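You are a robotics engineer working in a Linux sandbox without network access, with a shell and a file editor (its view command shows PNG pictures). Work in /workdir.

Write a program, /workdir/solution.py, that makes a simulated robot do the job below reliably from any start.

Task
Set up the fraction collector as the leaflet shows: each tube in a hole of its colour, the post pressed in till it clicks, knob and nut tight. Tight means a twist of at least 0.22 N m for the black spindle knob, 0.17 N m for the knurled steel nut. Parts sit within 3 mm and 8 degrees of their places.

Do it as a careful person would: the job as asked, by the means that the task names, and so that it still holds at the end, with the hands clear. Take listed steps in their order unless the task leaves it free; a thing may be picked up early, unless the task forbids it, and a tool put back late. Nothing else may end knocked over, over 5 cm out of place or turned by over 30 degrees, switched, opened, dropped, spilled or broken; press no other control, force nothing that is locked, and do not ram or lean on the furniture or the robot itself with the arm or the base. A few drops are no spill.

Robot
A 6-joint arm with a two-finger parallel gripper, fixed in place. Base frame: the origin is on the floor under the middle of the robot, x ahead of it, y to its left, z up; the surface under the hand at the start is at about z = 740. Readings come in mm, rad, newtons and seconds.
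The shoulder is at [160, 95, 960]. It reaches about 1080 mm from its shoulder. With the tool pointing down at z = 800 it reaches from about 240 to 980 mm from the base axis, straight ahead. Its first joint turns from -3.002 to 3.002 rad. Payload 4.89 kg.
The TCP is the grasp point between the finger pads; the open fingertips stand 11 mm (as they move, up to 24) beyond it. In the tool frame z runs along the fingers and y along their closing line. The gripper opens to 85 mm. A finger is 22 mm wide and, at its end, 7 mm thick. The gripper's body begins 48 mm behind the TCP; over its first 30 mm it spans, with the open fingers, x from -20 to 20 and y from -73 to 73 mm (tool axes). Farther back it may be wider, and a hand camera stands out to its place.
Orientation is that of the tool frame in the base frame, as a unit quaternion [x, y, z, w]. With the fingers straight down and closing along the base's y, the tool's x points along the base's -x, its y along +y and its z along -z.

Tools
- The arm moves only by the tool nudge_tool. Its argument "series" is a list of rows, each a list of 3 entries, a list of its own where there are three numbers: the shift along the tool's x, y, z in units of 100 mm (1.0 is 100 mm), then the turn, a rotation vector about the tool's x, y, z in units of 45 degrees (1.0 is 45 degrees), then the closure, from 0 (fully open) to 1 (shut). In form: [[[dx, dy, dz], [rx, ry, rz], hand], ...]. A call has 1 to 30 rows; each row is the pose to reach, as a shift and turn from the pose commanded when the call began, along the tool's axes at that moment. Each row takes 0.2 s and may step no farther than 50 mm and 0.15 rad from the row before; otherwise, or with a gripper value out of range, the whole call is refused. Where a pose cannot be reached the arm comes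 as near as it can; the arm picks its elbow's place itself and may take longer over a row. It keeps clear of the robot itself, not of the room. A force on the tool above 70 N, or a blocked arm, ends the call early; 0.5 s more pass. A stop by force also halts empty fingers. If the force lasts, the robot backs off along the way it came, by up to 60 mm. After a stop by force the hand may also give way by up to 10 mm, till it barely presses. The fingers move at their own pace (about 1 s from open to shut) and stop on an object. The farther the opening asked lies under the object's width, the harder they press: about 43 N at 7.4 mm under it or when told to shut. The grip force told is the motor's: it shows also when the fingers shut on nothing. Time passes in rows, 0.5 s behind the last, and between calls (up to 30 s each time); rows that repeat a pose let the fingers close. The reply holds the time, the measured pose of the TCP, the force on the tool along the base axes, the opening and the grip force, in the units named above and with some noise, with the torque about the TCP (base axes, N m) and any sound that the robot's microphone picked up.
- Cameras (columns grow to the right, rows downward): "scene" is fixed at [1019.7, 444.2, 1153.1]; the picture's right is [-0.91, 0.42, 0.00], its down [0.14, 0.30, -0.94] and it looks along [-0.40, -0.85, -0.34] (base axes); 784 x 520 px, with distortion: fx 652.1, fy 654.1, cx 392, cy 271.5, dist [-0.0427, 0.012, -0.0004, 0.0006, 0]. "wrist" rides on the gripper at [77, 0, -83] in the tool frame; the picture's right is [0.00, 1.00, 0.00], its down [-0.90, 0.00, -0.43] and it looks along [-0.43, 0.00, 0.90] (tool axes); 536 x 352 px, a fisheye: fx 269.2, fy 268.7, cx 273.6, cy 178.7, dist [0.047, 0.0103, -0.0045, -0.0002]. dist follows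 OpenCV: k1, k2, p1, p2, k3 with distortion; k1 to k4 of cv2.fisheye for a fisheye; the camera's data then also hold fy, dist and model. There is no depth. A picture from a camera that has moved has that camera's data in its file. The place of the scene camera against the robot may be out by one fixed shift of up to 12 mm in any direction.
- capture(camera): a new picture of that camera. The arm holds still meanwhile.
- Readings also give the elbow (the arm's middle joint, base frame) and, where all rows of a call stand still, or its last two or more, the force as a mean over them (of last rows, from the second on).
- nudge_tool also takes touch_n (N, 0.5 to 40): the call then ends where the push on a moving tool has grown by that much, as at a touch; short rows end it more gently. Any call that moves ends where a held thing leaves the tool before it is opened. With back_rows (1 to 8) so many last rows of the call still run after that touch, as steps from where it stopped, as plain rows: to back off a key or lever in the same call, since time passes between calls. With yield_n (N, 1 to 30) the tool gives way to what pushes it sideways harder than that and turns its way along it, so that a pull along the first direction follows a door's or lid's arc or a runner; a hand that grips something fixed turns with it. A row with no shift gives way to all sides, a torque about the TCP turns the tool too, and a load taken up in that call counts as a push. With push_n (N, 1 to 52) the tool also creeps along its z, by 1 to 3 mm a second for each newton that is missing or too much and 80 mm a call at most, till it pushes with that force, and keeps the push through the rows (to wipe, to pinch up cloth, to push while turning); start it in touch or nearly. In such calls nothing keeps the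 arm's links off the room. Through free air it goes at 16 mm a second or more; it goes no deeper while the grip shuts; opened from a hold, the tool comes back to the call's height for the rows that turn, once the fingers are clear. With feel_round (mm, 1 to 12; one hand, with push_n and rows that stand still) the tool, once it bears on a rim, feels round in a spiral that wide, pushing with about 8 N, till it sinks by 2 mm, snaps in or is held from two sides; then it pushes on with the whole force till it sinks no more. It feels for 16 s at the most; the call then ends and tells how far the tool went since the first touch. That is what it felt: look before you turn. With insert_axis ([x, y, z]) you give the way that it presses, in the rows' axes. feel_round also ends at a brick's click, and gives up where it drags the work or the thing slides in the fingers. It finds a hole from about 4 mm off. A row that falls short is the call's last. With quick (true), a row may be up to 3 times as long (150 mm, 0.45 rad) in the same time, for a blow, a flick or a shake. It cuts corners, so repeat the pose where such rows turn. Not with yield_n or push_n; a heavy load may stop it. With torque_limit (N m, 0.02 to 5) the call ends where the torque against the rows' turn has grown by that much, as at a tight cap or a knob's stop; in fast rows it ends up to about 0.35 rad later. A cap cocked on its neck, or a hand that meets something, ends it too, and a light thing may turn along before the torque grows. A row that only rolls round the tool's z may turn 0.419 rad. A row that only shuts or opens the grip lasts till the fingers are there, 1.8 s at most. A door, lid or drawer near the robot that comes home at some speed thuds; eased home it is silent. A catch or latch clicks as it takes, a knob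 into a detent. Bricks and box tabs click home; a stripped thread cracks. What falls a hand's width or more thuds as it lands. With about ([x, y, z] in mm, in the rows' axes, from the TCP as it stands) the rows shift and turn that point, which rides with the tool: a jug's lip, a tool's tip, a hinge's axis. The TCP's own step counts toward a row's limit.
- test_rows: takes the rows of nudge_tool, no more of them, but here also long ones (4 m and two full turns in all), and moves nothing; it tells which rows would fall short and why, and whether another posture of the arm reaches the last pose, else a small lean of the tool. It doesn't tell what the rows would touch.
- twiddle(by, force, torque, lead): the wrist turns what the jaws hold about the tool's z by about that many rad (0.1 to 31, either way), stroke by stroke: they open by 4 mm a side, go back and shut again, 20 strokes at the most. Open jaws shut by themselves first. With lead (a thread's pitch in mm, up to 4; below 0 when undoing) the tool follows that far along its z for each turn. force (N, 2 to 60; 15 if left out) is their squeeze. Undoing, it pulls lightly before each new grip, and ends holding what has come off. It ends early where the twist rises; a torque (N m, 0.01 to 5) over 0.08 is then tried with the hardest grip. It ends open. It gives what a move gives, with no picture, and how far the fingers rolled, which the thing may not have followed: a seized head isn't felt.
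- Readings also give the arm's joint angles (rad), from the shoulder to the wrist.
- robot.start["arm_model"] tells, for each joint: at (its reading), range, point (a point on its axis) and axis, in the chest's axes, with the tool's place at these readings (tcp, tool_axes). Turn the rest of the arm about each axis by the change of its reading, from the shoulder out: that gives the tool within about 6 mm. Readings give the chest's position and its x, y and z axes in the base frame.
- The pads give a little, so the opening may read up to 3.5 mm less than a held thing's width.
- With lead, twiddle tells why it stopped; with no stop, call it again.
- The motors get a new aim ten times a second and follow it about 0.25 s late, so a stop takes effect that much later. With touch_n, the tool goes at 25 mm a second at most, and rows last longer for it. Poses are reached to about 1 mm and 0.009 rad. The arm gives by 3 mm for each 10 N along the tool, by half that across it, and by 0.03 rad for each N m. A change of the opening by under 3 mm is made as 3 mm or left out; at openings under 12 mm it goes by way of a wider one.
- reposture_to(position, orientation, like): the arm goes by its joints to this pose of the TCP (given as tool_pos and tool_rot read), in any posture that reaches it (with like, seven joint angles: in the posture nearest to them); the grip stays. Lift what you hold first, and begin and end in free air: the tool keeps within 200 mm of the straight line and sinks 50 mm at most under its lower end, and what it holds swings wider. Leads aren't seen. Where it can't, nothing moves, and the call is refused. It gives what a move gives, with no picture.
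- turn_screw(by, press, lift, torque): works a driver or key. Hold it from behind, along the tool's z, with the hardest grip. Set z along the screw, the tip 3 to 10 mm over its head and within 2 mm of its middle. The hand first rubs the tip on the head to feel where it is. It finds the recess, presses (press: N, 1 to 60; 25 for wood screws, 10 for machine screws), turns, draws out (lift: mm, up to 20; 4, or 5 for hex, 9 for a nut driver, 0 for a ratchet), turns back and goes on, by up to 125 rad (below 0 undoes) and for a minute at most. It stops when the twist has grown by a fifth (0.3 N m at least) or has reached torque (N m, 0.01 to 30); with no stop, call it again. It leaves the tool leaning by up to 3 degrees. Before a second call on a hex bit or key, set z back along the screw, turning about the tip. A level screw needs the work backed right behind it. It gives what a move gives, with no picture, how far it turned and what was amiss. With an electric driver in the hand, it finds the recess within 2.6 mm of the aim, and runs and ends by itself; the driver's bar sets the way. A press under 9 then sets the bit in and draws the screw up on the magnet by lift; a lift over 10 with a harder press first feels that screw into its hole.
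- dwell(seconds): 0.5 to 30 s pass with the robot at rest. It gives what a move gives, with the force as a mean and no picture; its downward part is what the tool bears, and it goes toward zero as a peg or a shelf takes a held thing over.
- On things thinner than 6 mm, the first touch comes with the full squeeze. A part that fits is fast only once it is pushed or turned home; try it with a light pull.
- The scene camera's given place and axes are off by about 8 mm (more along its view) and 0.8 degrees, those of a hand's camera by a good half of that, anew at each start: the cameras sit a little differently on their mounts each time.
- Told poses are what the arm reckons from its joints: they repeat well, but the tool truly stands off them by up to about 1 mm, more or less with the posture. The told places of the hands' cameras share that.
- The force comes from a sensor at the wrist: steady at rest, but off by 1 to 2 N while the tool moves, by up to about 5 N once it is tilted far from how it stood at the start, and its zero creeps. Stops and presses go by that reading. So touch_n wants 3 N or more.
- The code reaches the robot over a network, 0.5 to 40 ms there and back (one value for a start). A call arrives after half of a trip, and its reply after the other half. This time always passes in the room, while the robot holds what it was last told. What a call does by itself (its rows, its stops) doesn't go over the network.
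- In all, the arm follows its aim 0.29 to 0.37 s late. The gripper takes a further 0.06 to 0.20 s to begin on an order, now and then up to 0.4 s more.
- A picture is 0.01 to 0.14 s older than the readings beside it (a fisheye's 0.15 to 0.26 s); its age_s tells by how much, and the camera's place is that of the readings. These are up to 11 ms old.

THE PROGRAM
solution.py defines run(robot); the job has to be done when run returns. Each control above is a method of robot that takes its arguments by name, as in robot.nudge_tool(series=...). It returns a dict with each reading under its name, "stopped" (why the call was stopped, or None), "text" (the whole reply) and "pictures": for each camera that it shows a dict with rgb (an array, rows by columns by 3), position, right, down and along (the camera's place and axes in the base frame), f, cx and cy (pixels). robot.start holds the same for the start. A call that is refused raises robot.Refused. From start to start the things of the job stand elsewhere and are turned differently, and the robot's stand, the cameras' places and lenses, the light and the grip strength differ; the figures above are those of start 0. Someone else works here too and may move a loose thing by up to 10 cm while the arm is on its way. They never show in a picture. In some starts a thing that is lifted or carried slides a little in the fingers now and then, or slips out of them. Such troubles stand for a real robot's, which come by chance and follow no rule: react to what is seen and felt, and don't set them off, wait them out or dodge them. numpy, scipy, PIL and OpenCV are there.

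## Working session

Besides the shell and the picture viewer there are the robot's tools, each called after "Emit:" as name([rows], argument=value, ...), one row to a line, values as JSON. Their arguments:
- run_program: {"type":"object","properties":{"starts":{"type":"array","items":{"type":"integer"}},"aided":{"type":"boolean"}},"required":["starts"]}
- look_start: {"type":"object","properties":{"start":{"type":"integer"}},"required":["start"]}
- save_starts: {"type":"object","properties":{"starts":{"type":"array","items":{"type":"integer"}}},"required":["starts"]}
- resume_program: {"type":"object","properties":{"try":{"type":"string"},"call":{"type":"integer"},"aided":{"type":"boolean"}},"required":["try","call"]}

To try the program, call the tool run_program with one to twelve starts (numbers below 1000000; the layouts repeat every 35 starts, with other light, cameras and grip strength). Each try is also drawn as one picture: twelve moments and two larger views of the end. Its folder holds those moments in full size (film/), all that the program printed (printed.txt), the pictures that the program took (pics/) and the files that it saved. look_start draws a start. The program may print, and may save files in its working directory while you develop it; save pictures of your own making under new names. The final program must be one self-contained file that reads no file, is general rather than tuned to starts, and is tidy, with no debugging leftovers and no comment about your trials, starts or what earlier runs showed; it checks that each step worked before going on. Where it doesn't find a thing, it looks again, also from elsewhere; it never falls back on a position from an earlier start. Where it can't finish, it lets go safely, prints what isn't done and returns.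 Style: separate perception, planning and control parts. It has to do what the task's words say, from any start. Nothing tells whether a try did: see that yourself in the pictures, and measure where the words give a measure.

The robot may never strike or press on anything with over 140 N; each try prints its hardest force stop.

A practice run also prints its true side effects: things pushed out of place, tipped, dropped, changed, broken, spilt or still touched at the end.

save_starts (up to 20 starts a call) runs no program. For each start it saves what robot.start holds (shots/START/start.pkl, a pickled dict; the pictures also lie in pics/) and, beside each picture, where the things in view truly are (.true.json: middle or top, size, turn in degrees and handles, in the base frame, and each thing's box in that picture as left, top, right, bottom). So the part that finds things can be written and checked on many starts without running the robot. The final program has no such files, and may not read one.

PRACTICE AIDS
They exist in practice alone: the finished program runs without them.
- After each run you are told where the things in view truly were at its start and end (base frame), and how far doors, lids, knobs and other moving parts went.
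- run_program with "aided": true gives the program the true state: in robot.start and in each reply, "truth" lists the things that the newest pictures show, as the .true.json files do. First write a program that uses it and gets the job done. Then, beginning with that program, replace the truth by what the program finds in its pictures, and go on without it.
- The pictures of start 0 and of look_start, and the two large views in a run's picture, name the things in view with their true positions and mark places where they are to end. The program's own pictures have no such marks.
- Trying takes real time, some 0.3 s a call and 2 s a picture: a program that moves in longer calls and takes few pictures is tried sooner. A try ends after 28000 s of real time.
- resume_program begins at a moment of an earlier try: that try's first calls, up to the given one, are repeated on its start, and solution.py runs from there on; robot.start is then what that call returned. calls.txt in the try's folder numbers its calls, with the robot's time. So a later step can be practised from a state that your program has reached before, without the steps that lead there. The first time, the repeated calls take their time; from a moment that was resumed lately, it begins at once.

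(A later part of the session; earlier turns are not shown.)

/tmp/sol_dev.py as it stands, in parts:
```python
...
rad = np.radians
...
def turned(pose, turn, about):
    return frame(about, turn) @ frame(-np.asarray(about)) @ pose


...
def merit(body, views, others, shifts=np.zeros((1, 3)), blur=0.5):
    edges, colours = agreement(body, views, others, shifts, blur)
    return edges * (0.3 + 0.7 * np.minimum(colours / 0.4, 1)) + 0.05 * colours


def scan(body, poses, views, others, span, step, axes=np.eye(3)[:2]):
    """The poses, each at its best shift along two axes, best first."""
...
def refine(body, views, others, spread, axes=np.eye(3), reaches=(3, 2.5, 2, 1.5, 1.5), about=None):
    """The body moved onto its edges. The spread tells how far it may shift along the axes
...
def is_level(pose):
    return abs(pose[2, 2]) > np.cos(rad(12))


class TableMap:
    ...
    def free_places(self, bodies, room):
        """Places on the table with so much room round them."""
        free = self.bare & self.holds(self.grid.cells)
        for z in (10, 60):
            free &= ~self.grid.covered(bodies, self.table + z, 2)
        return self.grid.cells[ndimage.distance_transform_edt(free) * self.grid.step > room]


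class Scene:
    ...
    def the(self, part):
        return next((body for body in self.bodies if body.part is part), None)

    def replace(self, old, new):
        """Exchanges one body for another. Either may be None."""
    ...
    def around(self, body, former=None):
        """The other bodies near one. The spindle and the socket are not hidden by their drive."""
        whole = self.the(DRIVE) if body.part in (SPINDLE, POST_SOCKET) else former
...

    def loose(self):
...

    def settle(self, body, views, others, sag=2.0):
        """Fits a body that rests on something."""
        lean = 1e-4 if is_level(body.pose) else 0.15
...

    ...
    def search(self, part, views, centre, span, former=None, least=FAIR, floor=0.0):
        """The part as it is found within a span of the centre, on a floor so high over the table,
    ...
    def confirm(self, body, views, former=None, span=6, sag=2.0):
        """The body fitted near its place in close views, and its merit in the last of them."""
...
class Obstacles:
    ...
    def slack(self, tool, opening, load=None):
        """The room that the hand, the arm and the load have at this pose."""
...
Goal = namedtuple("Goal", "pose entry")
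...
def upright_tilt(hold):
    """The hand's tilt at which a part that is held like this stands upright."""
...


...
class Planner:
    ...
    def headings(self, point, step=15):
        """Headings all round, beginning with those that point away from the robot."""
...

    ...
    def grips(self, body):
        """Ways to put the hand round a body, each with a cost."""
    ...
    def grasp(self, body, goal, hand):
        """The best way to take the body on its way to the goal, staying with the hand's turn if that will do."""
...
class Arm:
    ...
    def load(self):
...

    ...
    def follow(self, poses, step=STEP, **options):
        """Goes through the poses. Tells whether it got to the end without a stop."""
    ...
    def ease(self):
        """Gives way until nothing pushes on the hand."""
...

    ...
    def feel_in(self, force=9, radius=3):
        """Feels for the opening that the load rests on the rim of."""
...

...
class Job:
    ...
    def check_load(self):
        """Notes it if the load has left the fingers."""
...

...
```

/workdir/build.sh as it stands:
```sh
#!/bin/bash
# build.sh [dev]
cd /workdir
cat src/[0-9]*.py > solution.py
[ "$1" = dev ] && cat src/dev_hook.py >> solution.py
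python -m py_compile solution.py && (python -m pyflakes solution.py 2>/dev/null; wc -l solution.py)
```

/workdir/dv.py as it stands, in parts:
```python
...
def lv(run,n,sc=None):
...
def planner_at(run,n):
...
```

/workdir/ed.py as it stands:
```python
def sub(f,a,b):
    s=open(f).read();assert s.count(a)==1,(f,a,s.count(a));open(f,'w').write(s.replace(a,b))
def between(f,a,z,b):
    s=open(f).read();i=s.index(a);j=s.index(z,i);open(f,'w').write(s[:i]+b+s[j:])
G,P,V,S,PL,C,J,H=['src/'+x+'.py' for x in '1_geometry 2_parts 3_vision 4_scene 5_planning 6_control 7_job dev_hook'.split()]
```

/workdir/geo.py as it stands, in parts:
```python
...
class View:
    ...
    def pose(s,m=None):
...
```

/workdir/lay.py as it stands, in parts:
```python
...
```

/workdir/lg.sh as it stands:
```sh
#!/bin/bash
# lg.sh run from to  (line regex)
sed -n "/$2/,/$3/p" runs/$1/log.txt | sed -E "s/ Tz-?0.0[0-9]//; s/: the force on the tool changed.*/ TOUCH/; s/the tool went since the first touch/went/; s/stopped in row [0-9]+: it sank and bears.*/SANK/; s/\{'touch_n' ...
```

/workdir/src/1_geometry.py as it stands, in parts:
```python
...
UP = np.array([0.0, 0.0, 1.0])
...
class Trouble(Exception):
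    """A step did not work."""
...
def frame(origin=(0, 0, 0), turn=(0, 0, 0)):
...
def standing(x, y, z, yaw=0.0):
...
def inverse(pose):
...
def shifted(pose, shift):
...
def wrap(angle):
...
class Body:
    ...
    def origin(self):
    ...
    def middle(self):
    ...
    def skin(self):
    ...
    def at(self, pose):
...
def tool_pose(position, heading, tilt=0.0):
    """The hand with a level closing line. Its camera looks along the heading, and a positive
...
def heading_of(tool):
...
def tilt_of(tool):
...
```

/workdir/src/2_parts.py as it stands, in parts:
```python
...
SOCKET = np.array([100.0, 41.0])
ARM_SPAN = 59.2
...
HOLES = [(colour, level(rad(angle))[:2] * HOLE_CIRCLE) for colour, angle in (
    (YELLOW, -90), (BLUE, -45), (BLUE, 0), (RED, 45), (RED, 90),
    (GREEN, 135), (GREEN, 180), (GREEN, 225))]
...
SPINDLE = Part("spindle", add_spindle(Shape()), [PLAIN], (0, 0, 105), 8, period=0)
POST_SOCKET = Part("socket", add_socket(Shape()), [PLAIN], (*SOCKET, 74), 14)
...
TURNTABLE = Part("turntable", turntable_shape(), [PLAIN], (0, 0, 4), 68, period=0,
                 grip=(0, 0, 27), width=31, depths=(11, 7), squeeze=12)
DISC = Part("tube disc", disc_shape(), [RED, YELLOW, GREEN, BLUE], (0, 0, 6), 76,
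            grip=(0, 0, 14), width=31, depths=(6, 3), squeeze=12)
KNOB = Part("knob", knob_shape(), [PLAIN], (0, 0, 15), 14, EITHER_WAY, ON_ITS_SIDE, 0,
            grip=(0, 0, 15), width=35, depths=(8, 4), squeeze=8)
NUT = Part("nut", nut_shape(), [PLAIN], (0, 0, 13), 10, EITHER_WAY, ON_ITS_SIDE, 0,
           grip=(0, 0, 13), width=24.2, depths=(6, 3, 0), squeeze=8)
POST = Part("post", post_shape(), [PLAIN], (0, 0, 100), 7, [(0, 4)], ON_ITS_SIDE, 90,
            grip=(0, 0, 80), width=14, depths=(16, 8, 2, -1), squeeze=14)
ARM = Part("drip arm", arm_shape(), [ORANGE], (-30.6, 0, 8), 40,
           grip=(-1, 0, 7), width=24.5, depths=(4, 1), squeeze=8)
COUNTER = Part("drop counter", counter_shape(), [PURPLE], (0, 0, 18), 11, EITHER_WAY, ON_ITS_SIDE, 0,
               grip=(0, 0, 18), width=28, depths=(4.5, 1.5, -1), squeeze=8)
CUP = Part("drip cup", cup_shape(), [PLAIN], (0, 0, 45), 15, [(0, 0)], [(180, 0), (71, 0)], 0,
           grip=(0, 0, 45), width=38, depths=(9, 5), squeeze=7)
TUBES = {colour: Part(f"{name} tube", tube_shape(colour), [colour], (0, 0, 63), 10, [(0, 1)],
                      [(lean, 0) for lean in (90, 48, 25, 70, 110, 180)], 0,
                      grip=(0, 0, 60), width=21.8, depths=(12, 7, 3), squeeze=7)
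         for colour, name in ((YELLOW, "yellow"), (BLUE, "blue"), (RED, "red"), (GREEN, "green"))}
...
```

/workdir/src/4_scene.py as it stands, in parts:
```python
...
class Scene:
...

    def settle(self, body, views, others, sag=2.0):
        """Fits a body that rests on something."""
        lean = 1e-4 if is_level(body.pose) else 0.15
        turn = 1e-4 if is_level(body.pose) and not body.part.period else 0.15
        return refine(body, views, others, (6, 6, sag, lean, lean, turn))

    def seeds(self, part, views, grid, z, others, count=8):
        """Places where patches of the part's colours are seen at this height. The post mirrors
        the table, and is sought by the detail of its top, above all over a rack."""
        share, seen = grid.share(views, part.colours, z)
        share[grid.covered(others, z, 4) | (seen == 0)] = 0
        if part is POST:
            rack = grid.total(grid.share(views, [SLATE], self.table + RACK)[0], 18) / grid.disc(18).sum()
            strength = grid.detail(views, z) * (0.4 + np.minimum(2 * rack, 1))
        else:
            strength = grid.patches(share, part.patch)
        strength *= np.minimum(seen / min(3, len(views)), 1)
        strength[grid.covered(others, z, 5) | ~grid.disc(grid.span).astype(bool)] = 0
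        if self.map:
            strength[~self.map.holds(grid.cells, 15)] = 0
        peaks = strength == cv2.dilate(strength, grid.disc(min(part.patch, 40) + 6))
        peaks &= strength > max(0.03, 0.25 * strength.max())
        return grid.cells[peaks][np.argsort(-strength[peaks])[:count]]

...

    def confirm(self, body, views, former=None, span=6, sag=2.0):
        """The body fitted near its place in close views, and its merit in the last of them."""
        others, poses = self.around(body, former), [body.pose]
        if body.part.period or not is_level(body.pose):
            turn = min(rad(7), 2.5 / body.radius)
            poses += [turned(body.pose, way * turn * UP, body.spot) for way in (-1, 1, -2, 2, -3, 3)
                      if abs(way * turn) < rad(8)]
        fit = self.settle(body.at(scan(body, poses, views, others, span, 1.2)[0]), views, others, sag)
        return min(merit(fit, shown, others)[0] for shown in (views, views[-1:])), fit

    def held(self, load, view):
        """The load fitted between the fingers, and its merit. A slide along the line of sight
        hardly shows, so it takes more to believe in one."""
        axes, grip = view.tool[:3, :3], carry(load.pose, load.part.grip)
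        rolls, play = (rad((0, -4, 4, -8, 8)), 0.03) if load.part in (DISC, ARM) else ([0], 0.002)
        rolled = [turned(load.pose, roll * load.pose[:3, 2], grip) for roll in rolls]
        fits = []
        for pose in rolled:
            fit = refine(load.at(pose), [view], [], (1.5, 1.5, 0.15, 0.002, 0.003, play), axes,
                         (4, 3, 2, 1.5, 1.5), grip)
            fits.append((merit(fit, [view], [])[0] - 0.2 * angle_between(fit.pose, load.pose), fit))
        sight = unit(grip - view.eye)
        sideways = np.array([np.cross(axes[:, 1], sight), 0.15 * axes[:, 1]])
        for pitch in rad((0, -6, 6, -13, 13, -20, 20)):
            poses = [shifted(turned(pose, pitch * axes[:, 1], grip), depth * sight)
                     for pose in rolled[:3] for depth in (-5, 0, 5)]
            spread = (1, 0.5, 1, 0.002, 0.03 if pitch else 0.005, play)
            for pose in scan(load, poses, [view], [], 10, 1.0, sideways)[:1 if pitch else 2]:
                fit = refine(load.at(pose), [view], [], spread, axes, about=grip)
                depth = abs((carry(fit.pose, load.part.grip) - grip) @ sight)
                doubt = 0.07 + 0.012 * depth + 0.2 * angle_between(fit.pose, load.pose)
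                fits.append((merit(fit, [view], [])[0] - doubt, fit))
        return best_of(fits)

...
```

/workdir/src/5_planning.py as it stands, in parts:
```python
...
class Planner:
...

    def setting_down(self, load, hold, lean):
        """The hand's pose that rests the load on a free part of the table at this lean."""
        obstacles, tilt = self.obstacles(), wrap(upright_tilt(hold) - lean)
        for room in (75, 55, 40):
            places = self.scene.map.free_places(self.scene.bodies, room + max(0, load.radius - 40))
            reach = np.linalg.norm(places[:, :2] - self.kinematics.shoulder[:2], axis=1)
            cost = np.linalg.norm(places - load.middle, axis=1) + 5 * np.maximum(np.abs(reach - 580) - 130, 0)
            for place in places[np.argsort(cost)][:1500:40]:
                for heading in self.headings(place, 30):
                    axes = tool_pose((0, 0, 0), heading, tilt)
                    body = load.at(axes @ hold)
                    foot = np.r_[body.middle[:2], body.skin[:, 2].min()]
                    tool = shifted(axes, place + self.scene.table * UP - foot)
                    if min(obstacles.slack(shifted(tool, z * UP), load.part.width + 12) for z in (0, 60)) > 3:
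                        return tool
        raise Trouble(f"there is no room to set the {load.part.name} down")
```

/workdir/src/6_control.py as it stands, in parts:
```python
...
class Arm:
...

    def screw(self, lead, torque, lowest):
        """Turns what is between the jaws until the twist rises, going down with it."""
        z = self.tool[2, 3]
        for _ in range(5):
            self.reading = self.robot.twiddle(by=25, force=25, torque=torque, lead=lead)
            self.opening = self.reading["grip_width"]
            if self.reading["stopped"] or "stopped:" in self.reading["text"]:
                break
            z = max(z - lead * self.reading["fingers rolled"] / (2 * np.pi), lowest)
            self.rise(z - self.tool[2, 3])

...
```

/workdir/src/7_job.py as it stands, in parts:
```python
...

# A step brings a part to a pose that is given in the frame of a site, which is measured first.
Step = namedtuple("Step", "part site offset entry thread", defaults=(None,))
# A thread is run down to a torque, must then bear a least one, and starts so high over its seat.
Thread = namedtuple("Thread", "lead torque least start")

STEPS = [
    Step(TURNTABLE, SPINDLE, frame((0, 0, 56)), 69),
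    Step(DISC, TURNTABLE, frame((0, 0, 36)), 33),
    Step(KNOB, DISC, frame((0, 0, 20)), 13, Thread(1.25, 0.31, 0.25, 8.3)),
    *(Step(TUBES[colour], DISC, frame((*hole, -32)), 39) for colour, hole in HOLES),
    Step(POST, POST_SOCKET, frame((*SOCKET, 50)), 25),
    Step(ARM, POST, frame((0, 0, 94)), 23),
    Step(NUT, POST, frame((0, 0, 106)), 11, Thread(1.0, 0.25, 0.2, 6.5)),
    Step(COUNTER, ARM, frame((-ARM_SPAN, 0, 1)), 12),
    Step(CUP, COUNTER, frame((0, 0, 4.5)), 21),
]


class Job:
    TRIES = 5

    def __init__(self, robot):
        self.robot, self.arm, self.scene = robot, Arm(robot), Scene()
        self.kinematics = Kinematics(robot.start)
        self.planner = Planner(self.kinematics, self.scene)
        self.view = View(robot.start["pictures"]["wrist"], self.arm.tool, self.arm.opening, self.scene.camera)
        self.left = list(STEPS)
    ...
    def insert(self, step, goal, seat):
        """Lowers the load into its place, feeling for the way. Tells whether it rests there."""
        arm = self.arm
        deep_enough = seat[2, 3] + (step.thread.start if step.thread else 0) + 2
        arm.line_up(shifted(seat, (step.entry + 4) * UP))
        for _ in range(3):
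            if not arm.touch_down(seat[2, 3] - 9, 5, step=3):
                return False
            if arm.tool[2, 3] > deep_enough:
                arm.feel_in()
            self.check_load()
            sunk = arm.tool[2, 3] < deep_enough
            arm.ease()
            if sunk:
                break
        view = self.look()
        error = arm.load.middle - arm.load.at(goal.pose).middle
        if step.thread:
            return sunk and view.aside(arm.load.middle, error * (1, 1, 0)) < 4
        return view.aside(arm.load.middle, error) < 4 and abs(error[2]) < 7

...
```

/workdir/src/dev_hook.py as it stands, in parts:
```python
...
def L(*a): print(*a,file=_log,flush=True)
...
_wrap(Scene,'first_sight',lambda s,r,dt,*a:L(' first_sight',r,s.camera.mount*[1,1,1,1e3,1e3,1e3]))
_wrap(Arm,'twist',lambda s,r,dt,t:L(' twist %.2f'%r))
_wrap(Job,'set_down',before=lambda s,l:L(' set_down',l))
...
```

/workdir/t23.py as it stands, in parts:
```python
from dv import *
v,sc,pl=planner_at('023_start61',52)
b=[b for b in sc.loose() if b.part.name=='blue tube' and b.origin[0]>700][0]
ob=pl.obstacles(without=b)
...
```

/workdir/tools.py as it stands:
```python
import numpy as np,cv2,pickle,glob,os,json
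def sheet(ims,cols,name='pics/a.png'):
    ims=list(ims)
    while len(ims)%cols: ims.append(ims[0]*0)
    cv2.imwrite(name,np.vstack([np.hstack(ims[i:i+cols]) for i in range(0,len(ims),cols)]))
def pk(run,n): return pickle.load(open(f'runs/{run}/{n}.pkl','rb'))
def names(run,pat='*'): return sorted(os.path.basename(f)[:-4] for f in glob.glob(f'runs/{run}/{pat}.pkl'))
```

```bash
cd /workdir && export OMP_NUM_THREADS=1 && python - <<'EOF'
from ed import *
s=open(PL).read();i=s.index('    def setting_down');s=s[:i]+'''    def resting_places(self, load, hold, tilt, obstacles):
        """Poses of the hand at this tilt that rest the load on a free part of the table, the best first."""
        for room in (75, 55, 40):
            places = self.scene.map.free_places(self.scene.bodies, room + max(0, load.radius - 40))
            reach = np.linalg.norm(places[:, :2] - self.kinematics.shoulder[:2], axis=1)
            cost = np.linalg.norm(places - load.middle, axis=1) + 5 * np.maximum(np.abs(reach - 580) - 130, 0)
            for place in places[np.argsort(cost)][:1500:40]:
                for heading in self.headings(place, 30):
                    axes = tool_pose((0, 0, 0), heading, tilt)
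                    body = load.at(axes @ hold)
                    foot = np.r_[body.middle[:2], body.skin[:, 2].min()]
                    tool = shifted(axes, place + self.scene.table * UP - foot)
                    if min(obstacles.slack(shifted(tool, z * UP), load.part.width + 12) for z in (0, 60)) > 3:
                        yield tool

    def can_stand_up(self, body, obstacles):
        """Whether there is room for a grip with which the body can be stood upright."""
        return any(self.LEAST_TILT <= upright_tilt(inverse(tool) @ body.pose) <= self.MOST_TILT
                   and obstacles.slack(tool, body.part.width + 13) > 3 for _, tool in self.grips(body))

    def setting_down(self, load, hold, lean):
        """The hand's pose that rests the load at this lean, if possible where it is easy to take again."""
        obstacles, tools = self.obstacles(), []
        for tool in islice(self.resting_places(load, hold, wrap(upright_tilt(hold) - lean), obstacles), 60):
            if self.can_stand_up(load.at(tool @ hold), obstacles):
                return tool
            tools.append(tool)
        if not tools:
            raise Trouble(f"there is no room to set the {load.part.name} down")
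        return tools[0]


'''
open(PL,'w').write(s)
EOF
sed -n 1,28p src/1_geometry.py; sed -i 's/^from functools import \(.*\)$/from functools import \1\nfrom itertools import islice/' src/1_geometry.py; python - <<'EOF'
from dv import *
v,sc,pl=planner_at('023_start61',52)
b=[b for b in sc.loose() if b.part.name=='blue tube' and b.origin[0]>700][0]
goal=Goal(standing(*(sc.the(DISC).pose@frame((58,0,-32)))[:3,3]),39)
d=lambda t:'%s h%.0f t%.0f'%(t[:3,3],np.degrees(heading_of(t)),np.degrees(tilt_of(t)))
for k in range(3):
    g=pl.grasp(b,goal,v.tool);print(d(g.tool),g[1:])
    if g.lean is None: break
    hold=inverse(g.tool)@b.pose;sc.replace(b,None);t=time.time();tool=pl.setting_down(b,hold,g.lean);print(' down',d(tool),time.time()-t)
    b=sc.replace(None,b.at(tool@hold))
EOF
for s in 64 60 68; do ./lg.sh 023_start$s "STEP post" "STEP drip cup" | grep -E "STEP|confirm .*1[0-9][0-9]\.[0-9] y|confirm.*(socket|post\([-0-9.]*,[-0-9.]*,[45])|held|inserted|FEEL" | cut -c1-120 | grep -v "held.*a0\.[0-4]" ; done
```

```text
"""Sets up the fraction collector with the wrist camera and the wrist's force sensor.

Parts: geometry (shapes), perception, planning, control, and the job itself.
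Lengths are in mm, angles in rad, forces in N. Poses are 4 x 4 matrices in the base frame.
"""
import copy
from collections import namedtuple
from functools import cached_property, lru_cache

import cv2
import numpy as np
from scipy import ndimage
from scipy.spatial import ConvexHull, cKDTree
from scipy.spatial.transform import Rotation

rad = np.radians
UP = np.array([0.0, 0.0, 1.0])
NOMINAL_TABLE = 740.0


class Trouble(Exception):
    """A step did not work."""


# ======================================================================================
# Geometry
# ======================================================================================

[749.979 349.099 767.28 ] h-20 t0 (34.8, np.float64(-1.5707963267948966), np.float64(7.652688368181543))
 down [696.851 251.723 767.678] h22 t-1 0.17407727241516113
[684.957 247.024 767.629] h22 t36 (34.8, 0.0, np.float64(5.95899880623233))
 down [721.58  277.476 811.439] h82 t-54 0.16676807403564453
[719.061 260.499 811.184] h22 t0 (34.8, None, np.float64(12.678083915077362))
== STEP post call 274
 confirm [89, 88] 0.79 socket(660.4,-310.9,-0.8 y-89.7) d [-0.5 0.5 0. ]
 .290 FEEL n5 702.5,-410.3,138.5 h-3 t0.9 F[-1.2 -0.2 7.9] Tz0.34 w14.0/41 went: [-0.1, -0.9, -0.3]
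 inserted True err [ 1.6 -0.5 1.3] aside 2.2
 confirm [91] 0.69 post(701.9,-410.8,49.2 y-86.7) d [ 0.1 -0.1 0. ]
== STEP drip arm call 308
 held 0.79 d [ 0.1 0.8 -0. ] a1.2
 held 0.66 d [ 0.4 1. -0. ] a0.9
 held 0.83 d [-0.1 0.7 -0.1] a1.1
 confirm [94, 95] 0.57 post(701.9,-411.8,49.3 y-95.9) d [ 0. -1. 0.1]
 .325 FEEL n5 701.2,-409.9,172.0 h-91 t0.4 F[-1.9 0.1 5.9] w24.9/40 went: [-0.3, 0.4, -9.2] SANK
 inserted True err [-0.5 0.5 -1.7] aside 1.3
 confirm [98] 0.78 drip arm(701.7,-411.2,143.1 y-91.3) d [-0.2 0.6 -0.1]
== STEP nut call 330
 confirm [105, 104] 0.64 post(701.2,-411.2,49.3 y-92.5) d [-0.7 -0.4 0.1]
 inserted True err [ 0.2 -0.1 6.6] aside 4.2
 confirm [107] 0.75 nut(701.7,-411.0,155.2 y-90.1) d [ 0.5 0.2 -0. ]
== STEP drop counter call 380
 confirm [111, 110] 0.45 drip arm(701.7,-411.3,143.3 y-91.6) d [-0.2 0.5 0.1]
 inserted True err [-0.2 0.8 1. ] aside 0.6
 confirm [113] 0.73 drop counter(703.0,-353.1,144.2 y-90.1) d [-0.4 -1. 0. ]
== STEP drip cup call 399
== STEP post call 275
 confirm [91, 90] 0.82 socket(566.5,-510.3,-1.2 y-135.2) d [ 0.7 -0.2 0.1]
 .290 FEEL n5 523.9,-609.6,139.2 h-46 t0.1 F[-0.1 0.2 3.7] w14.0/35 went: [0.1, -0.3, -20.5] SANK
 .293 FEEL n5 524.1,-609.6,138.7 h-43 t-1.0 F[0.3 1.1 7.2] Tz-0.19 w14.0/36 went: [0.1, 0.0, -0.5]
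 inserted True err [-0.9 0.5 1.8] aside 0.3
 confirm [93] 0.58 post(523.9,-610.2,48.7 y-136.0) d [-0.6 -0.4 0. ]
== STEP drip arm call 308
 held 0.84 d [0.2 0.7 0. ] a0.6
 held 0.81 d [ 0.3 1. -0. ] a0.5
 confirm [96, 97] 0.60 post(524.4,-610.4,48.8 y-135.7) d [-0.1 -0.5 0.1]
 .325 FEEL n5 522.8,-610.0,173.3 h-134 t-0.5 F[-1. 1.1 6.5] w24.4/35 went: [-1.2, -0.4, -6.9] SANK
 .328 FEEL n5 523.0,-610.2,170.6 h-134 t-0.7 F[0.2 0.5 7.6] w24.4/34 went: [-0.1, 0.0, -2.2] SANK
 inserted True err [-0.4 0.5 0.6] aside 0.6
 confirm [100] 0.83 drip arm(524.3,-610.2,142.7 y-133.3) d [-0.1 0.2 -0. ]
== STEP nut call 333
 confirm [104, 103] 0.70 post(523.5,-610.0,48.8 y-135.4) d [-1. -0.2 0.1]
 inserted True err [0.2 0.7 6.3] aside 3.7
 confirm [106] 0.63 nut(524.0,-610.3,154.7 y-135.1) d [ 0.6 -0.3 0. ]
== STEP drop counter call 364
 confirm [110, 109] 0.49 drip arm(523.7,-609.4,142.8 y-133.9) d [-0.7 1. 0.1]
 inserted True err [-0.6 0.8 1.2] aside 0.2
 confirm [112] 0.73 drop counter(565.0,-567.4,143.8 y-135.1) d [ 0.2 -0.5 0. ]
== STEP drip cup call 383
== STEP post call 265
 confirm [84, 85] 0.58 post(735.9,448.1,4.8 y-1.3) d [-0.5 -0. 1. ]
 confirm [87, 86] 0.77 socket(710.0,140.2,-0.4 y-90.2) d [-0.2 0.2 0.1]
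 .280 FEEL n5 749.9,40.4,140.7 h3 t1.5 F[-0.1 0.3 6.7] Tz-0.36 w14.1/37 went: [-0.4, -0.3, -0.4]
 inserted True err [ 1. -0.6 2.1] aside 2.1
 confirm [89] 0.73 post(751.1,39.7,49.5 y-86.5) d [ 0.4 -0.4 0. ]
== STEP drip arm call 297
 held 0.78 d [ 0.6 -0.7 -0. ] a0.7
 held 0.83 d [ 0.7 -0.9 -0. ] a0.8
 confirm [92, 93] 0.70 post(751.4,39.4,49.6 y-87.0) d [ 0.7 -0.7 0.1]
 .314 FEEL n5 751.0,39.8,171.1 h-90 t-0.2 F[-0.9 -0.5 5.8] w24.8/36 went: [-0.4, -0.1, 0.0] SANK
 inserted True err [-0.6 0. 0.7] aside 0.7
 confirm [96] 0.85 drip arm(751.1,39.4,143.5 y-87.6) d [-0.3 -0. 0. ]
== STEP nut call 319
 confirm [100, 99] 0.60 post(748.8,40.3,49.5 y-78.9) d [-1.8 0.2 -0. ]
 inserted True err [ 1.1 -1. 8.8] aside 6.1
 confirm [102] 0.75 nut(751.0,39.7,155.5 y-90.1) d [ 2.2 -0.5 0. ]
== STEP drop counter call 353
 confirm [106, 105] 0.50 drip arm(750.6,40.2,143.7 y-88.0) d [-0.8 0.8 0.2]
 inserted True err [-0.1 -0.3 1.1] aside 0.5
 confirm [108] 0.81 drop counter(748.6,99.0,144.5 y-90.1) d [ 0.1 -0.3 0. ]
== STEP drip cup call 372
```

```bash
cd /workdir && export OMP_NUM_THREADS=1 && cat > t26.py <<'EOF'
from dv import *
E=[]
for r in sorted(glob.glob('runs/019_*')+glob.glob('runs/020_*')+glob.glob('runs/023_*')):
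    r=r[5:];t=open(f'runs/{r}/log.txt').read()
    m=re.search(r'== STEP nut.*?(?=== STEP|\Z)',t,re.S)
    if not m: continue
    ns=[int(x) for x in re.findall(r'confirm \[([\d, ]+)\] [\d.]+ post',m[0])[-1].split(',')]
    tw=re.findall(r"'lead'.* n0 ([-\d.]+),([-\d.]+),",m[0]);true=np.array(tw,float).mean(0)
    nut=np.array(re.findall(r'confirm .* nut\(([-\d.]+),([-\d.]+),15',m[0])[-1],float)
    V=[]
    v,sc=lv(r,ns[0])
    for n in ns:
        u=lv(r,n,sc)[0];u.load=u.held;V.append(u)
    post=sc.the(POST);o=sc.around(post)
    a=sc.confirm(post,V,sag=0.3)[1]
    b=refine(post.at(scan(post,[post.pose],V,o,6,1.2)[0]),V,o,(6,6,.3,1e-4,1e-4,.01))
    arm=sc.the(ARM);c=sc.confirm(arm,V,sag=.3)[1]
    e=[x.origin[:2]-nut for x in (post,a,b,c)];E.append([np.linalg.norm(x) for x in e]+[np.linalg.norm((e[0]+e[2])/2),np.linalg.norm((e[3]+e[2])/2)])
E=np.array(E);print('prior free fixed arm avg(prior,fixed) avg(arm,fixed)');print(E.mean(0),np.sort(E,0)[-3:],sep='\n')
EOF
python t26.py
```

```text
prior free fixed arm avg(prior,fixed) avg(arm,fixed)
[0.597 0.717 0.59  0.672 0.52  0.47 ]
[[0.954 1.228 0.909 1.098 0.806 0.796]
 [1.53  1.63  1.044 1.228 1.118 1.033]
 [1.632 2.234 1.077 1.429 1.3   1.133]]
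```

```bash
cd /workdir && export OMP_NUM_THREADS=1 && python - <<'EOF'
from ed import *
between(S,'    def settle','    def seeds','''    def settle(self, body, views, others, sag=2.0, turn=0.15):
        """Fits a body that rests on something, and may sink and turn by about so much."""
        lean = 1e-4 if is_level(body.pose) else 0.15
        turn = 1e-4 if is_level(body.pose) and not body.part.period else turn
        return refine(body, views, others, (6, 6, sag, lean, lean, turn))

''')
between(S,'    def confirm','    def held','''    def confirm(self, body, views, former=None, span=6, sag=2.0):
        """The body fitted near its place in close views, and its merit in the last of them."""
        others, poses = self.around(body, former), [body.pose]
        keyed = body.part is POST and body in self.mounted
        if (body.part.period or not is_level(body.pose)) and not keyed:
            turn = min(rad(7), 2.5 / body.radius)
            poses += [turned(body.pose, way * turn * UP, body.spot) for way in (-1, 1, -2, 2, -3, 3)
                      if abs(way * turn) < rad(8)]
        start = body.at(scan(body, poses, views, others, span, 1.2)[0])
        fit = self.settle(start, views, others, sag, 0.01 if keyed else 0.15)
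        return min(merit(fit, shown, others)[0] for shown in (views, views[-1:])), fit

''')
between(J,'# A step brings','class Job','''# A step brings a part to a pose that is given in the frame of a site, which is measured first.
# The part may first touch something at the entry's height over that pose. When it has found its
# way in, it still stands proud by so much. A thread is run down to a torque and must bear a least one.
Step = namedtuple("Step", "part site offset entry proud thread", defaults=(0, None))
Thread = namedtuple("Thread", "lead torque least")

STEPS = [
    Step(TURNTABLE, SPINDLE, frame((0, 0, 56)), 69),
    Step(DISC, TURNTABLE, frame((0, 0, 36)), 33),
    Step(KNOB, DISC, frame((0, 0, 20)), 13, 8.3, Thread(1.25, 0.31, 0.25)),
    *(Step(TUBES[colour], DISC, frame((*hole, -32)), 39) for colour, hole in HOLES),
    Step(POST, POST_SOCKET, frame((*SOCKET, 50)), 25, 3),
    Step(ARM, POST, frame((0, 0, 94)), 23),
    Step(NUT, POST, frame((0, 0, 106)), 11, 6.3, Thread(1.0, 0.25, 0.2)),
    Step(COUNTER, ARM, frame((-ARM_SPAN, 0, 1)), 12),
    Step(CUP, COUNTER, frame((0, 0, 4.5)), 21),
]


''')
sub(J,'seat[2, 3] + (step.thread.start if step.thread else 0) + 2','seat[2, 3] + step.proud + 2')
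sub(J,'''                arm.feel_in()
            self.check_load()
''','''                arm.feel_in()
                arm.straighten(seat)
            self.check_load()
''')
sub(C,'''    def screw(self''','''    def straighten(self, pose):
        """Turns the hand as in the pose, about the load's foot."""
        self.ease()
        self.follow([shifted(pose, self.load.origin - (pose @ self.hold)[:3, 3])])

    def screw(self''')
EOF
./build.sh dev; grep -h "feel_round" -A4 runs/023_start60/log.txt | cut -c1-130 | sed -n 1,24p
```

```text
2003 solution.py
  .82 t213 {'push_n': 9, 'feel_round': 3} n5 565.8,-509.8,122.6 h-133 t0.2 F[ 1.1 -0.8  6. ] Tz0.00 w32.0/36 the tool went since t
  .83 t214  n3 565.8,-509.9,122.6 h-133 t0.2 F[-0.5  0.3  0.9] Tz0.00 w32.0/35
 held 0.86 d [ 0.3  0.7 -0.1] a0.2
 view 32 565.8,-509.9,122.6 h-133 t0.2
 inserted True err [ 0.8 -0.7  0.3] aside 1.0
--
  .103 t255 {'push_n': 9, 'feel_round': 3} n5 565.3,-509.3,148.9 h-45 t1.2 F[0.3 1.3 7.3] Tz-0.01 w36.0/36 the tool went since the
  .104 t256  n3 565.3,-509.3,148.9 h-45 t1.2 F[ 1.  -0.7  0.4] Tz-0.01 w36.0/35
 held 0.64 d [-0.3 -0.1  0. ] a0.0
 view 38 565.3,-509.3,148.9 h-45 t1.2
 inserted True err [-0.2  0.1  8.3] aside 5.2
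--
  .290 t754 {'push_n': 9, 'feel_round': 3} n5 523.9,-609.6,139.2 h-46 t0.1 F[-0.1  0.2  3.7] Tz0.01 w14.0/35 the tool went since t
  .291 t756  n3 523.9,-609.5,139.2 h-46 t0.1 F[ 0.2 -0.2  0.9] Tz0.00 w14.0/36
  .292 t756 {'touch_n': 5} n6 523.9,-609.5,139.2 h-46 t0.1 F[ 0.3 -0.3  0.8] Tz0.01 w14.0/36 stopped in row 3: the force on the to
  .293 t774 {'push_n': 9, 'feel_round': 3} n5 524.1,-609.6,138.7 h-43 t-1.0 F[0.3 1.1 7.2] Tz-0.19 w14.0/36 the tool went since th
  .294 t775  n3 523.8,-609.5,138.7 h-43 t-0.9 F[ 2.7 -4.8  3. ] Tz-0.04 w14.0/36
  .295 t776  n3 524.0,-609.6,138.8 h-43 t-1.0 F[ 2.  -3.9  1.1] Tz-0.05 w14.0/36
  .296 t777  n3 524.0,-609.6,138.8 h-43 t-1.1 F[ 2.9 -1.9  1.5] Tz-0.04 w14.0/36
  .297 t778  n3 524.3,-609.9,138.8 h-43 t-1.3 F[ 1.5 -1.2 -0. ] Tz-0.03 w14.0/36
--
  .325 t824 {'push_n': 9, 'feel_round': 3} n5 522.8,-610.0,173.3 h-134 t-0.5 F[-1.   1.1  6.5] Tz0.05 w24.4/35 the tool went since
  .326 t825  n3 522.8,-610.0,173.3 h-134 t-0.5 F[ 0.4 -0.6  0.2] Tz0.05 w24.4/36
  .327 t826 {'touch_n': 5} n7 522.8,-610.1,172.9 h-134 t-0.5 F[ 0.5 -0.2 -0.1] Tz0.07 w24.4/35 stopped in row 3: the force on the 
```

```bash
cd /workdir && python - <<'EOF'
from ed import *
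sub(C,'''        """Turns the hand as in the pose, about the load's foot."""''','''        """Turns the hand as in the pose, about the load's foot, as far as the load goes along."""''')
sub(C,'''(pose @ self.hold)[:3, 3])])''','''(pose @ self.hold)[:3, 3])], torque_limit=0.15)''')
sub(H,"L(' twist %.2f'%r)","L(' borne %.2f'%r)")
EOF
./build.sh dev
```

```text
2003 solution.py
```

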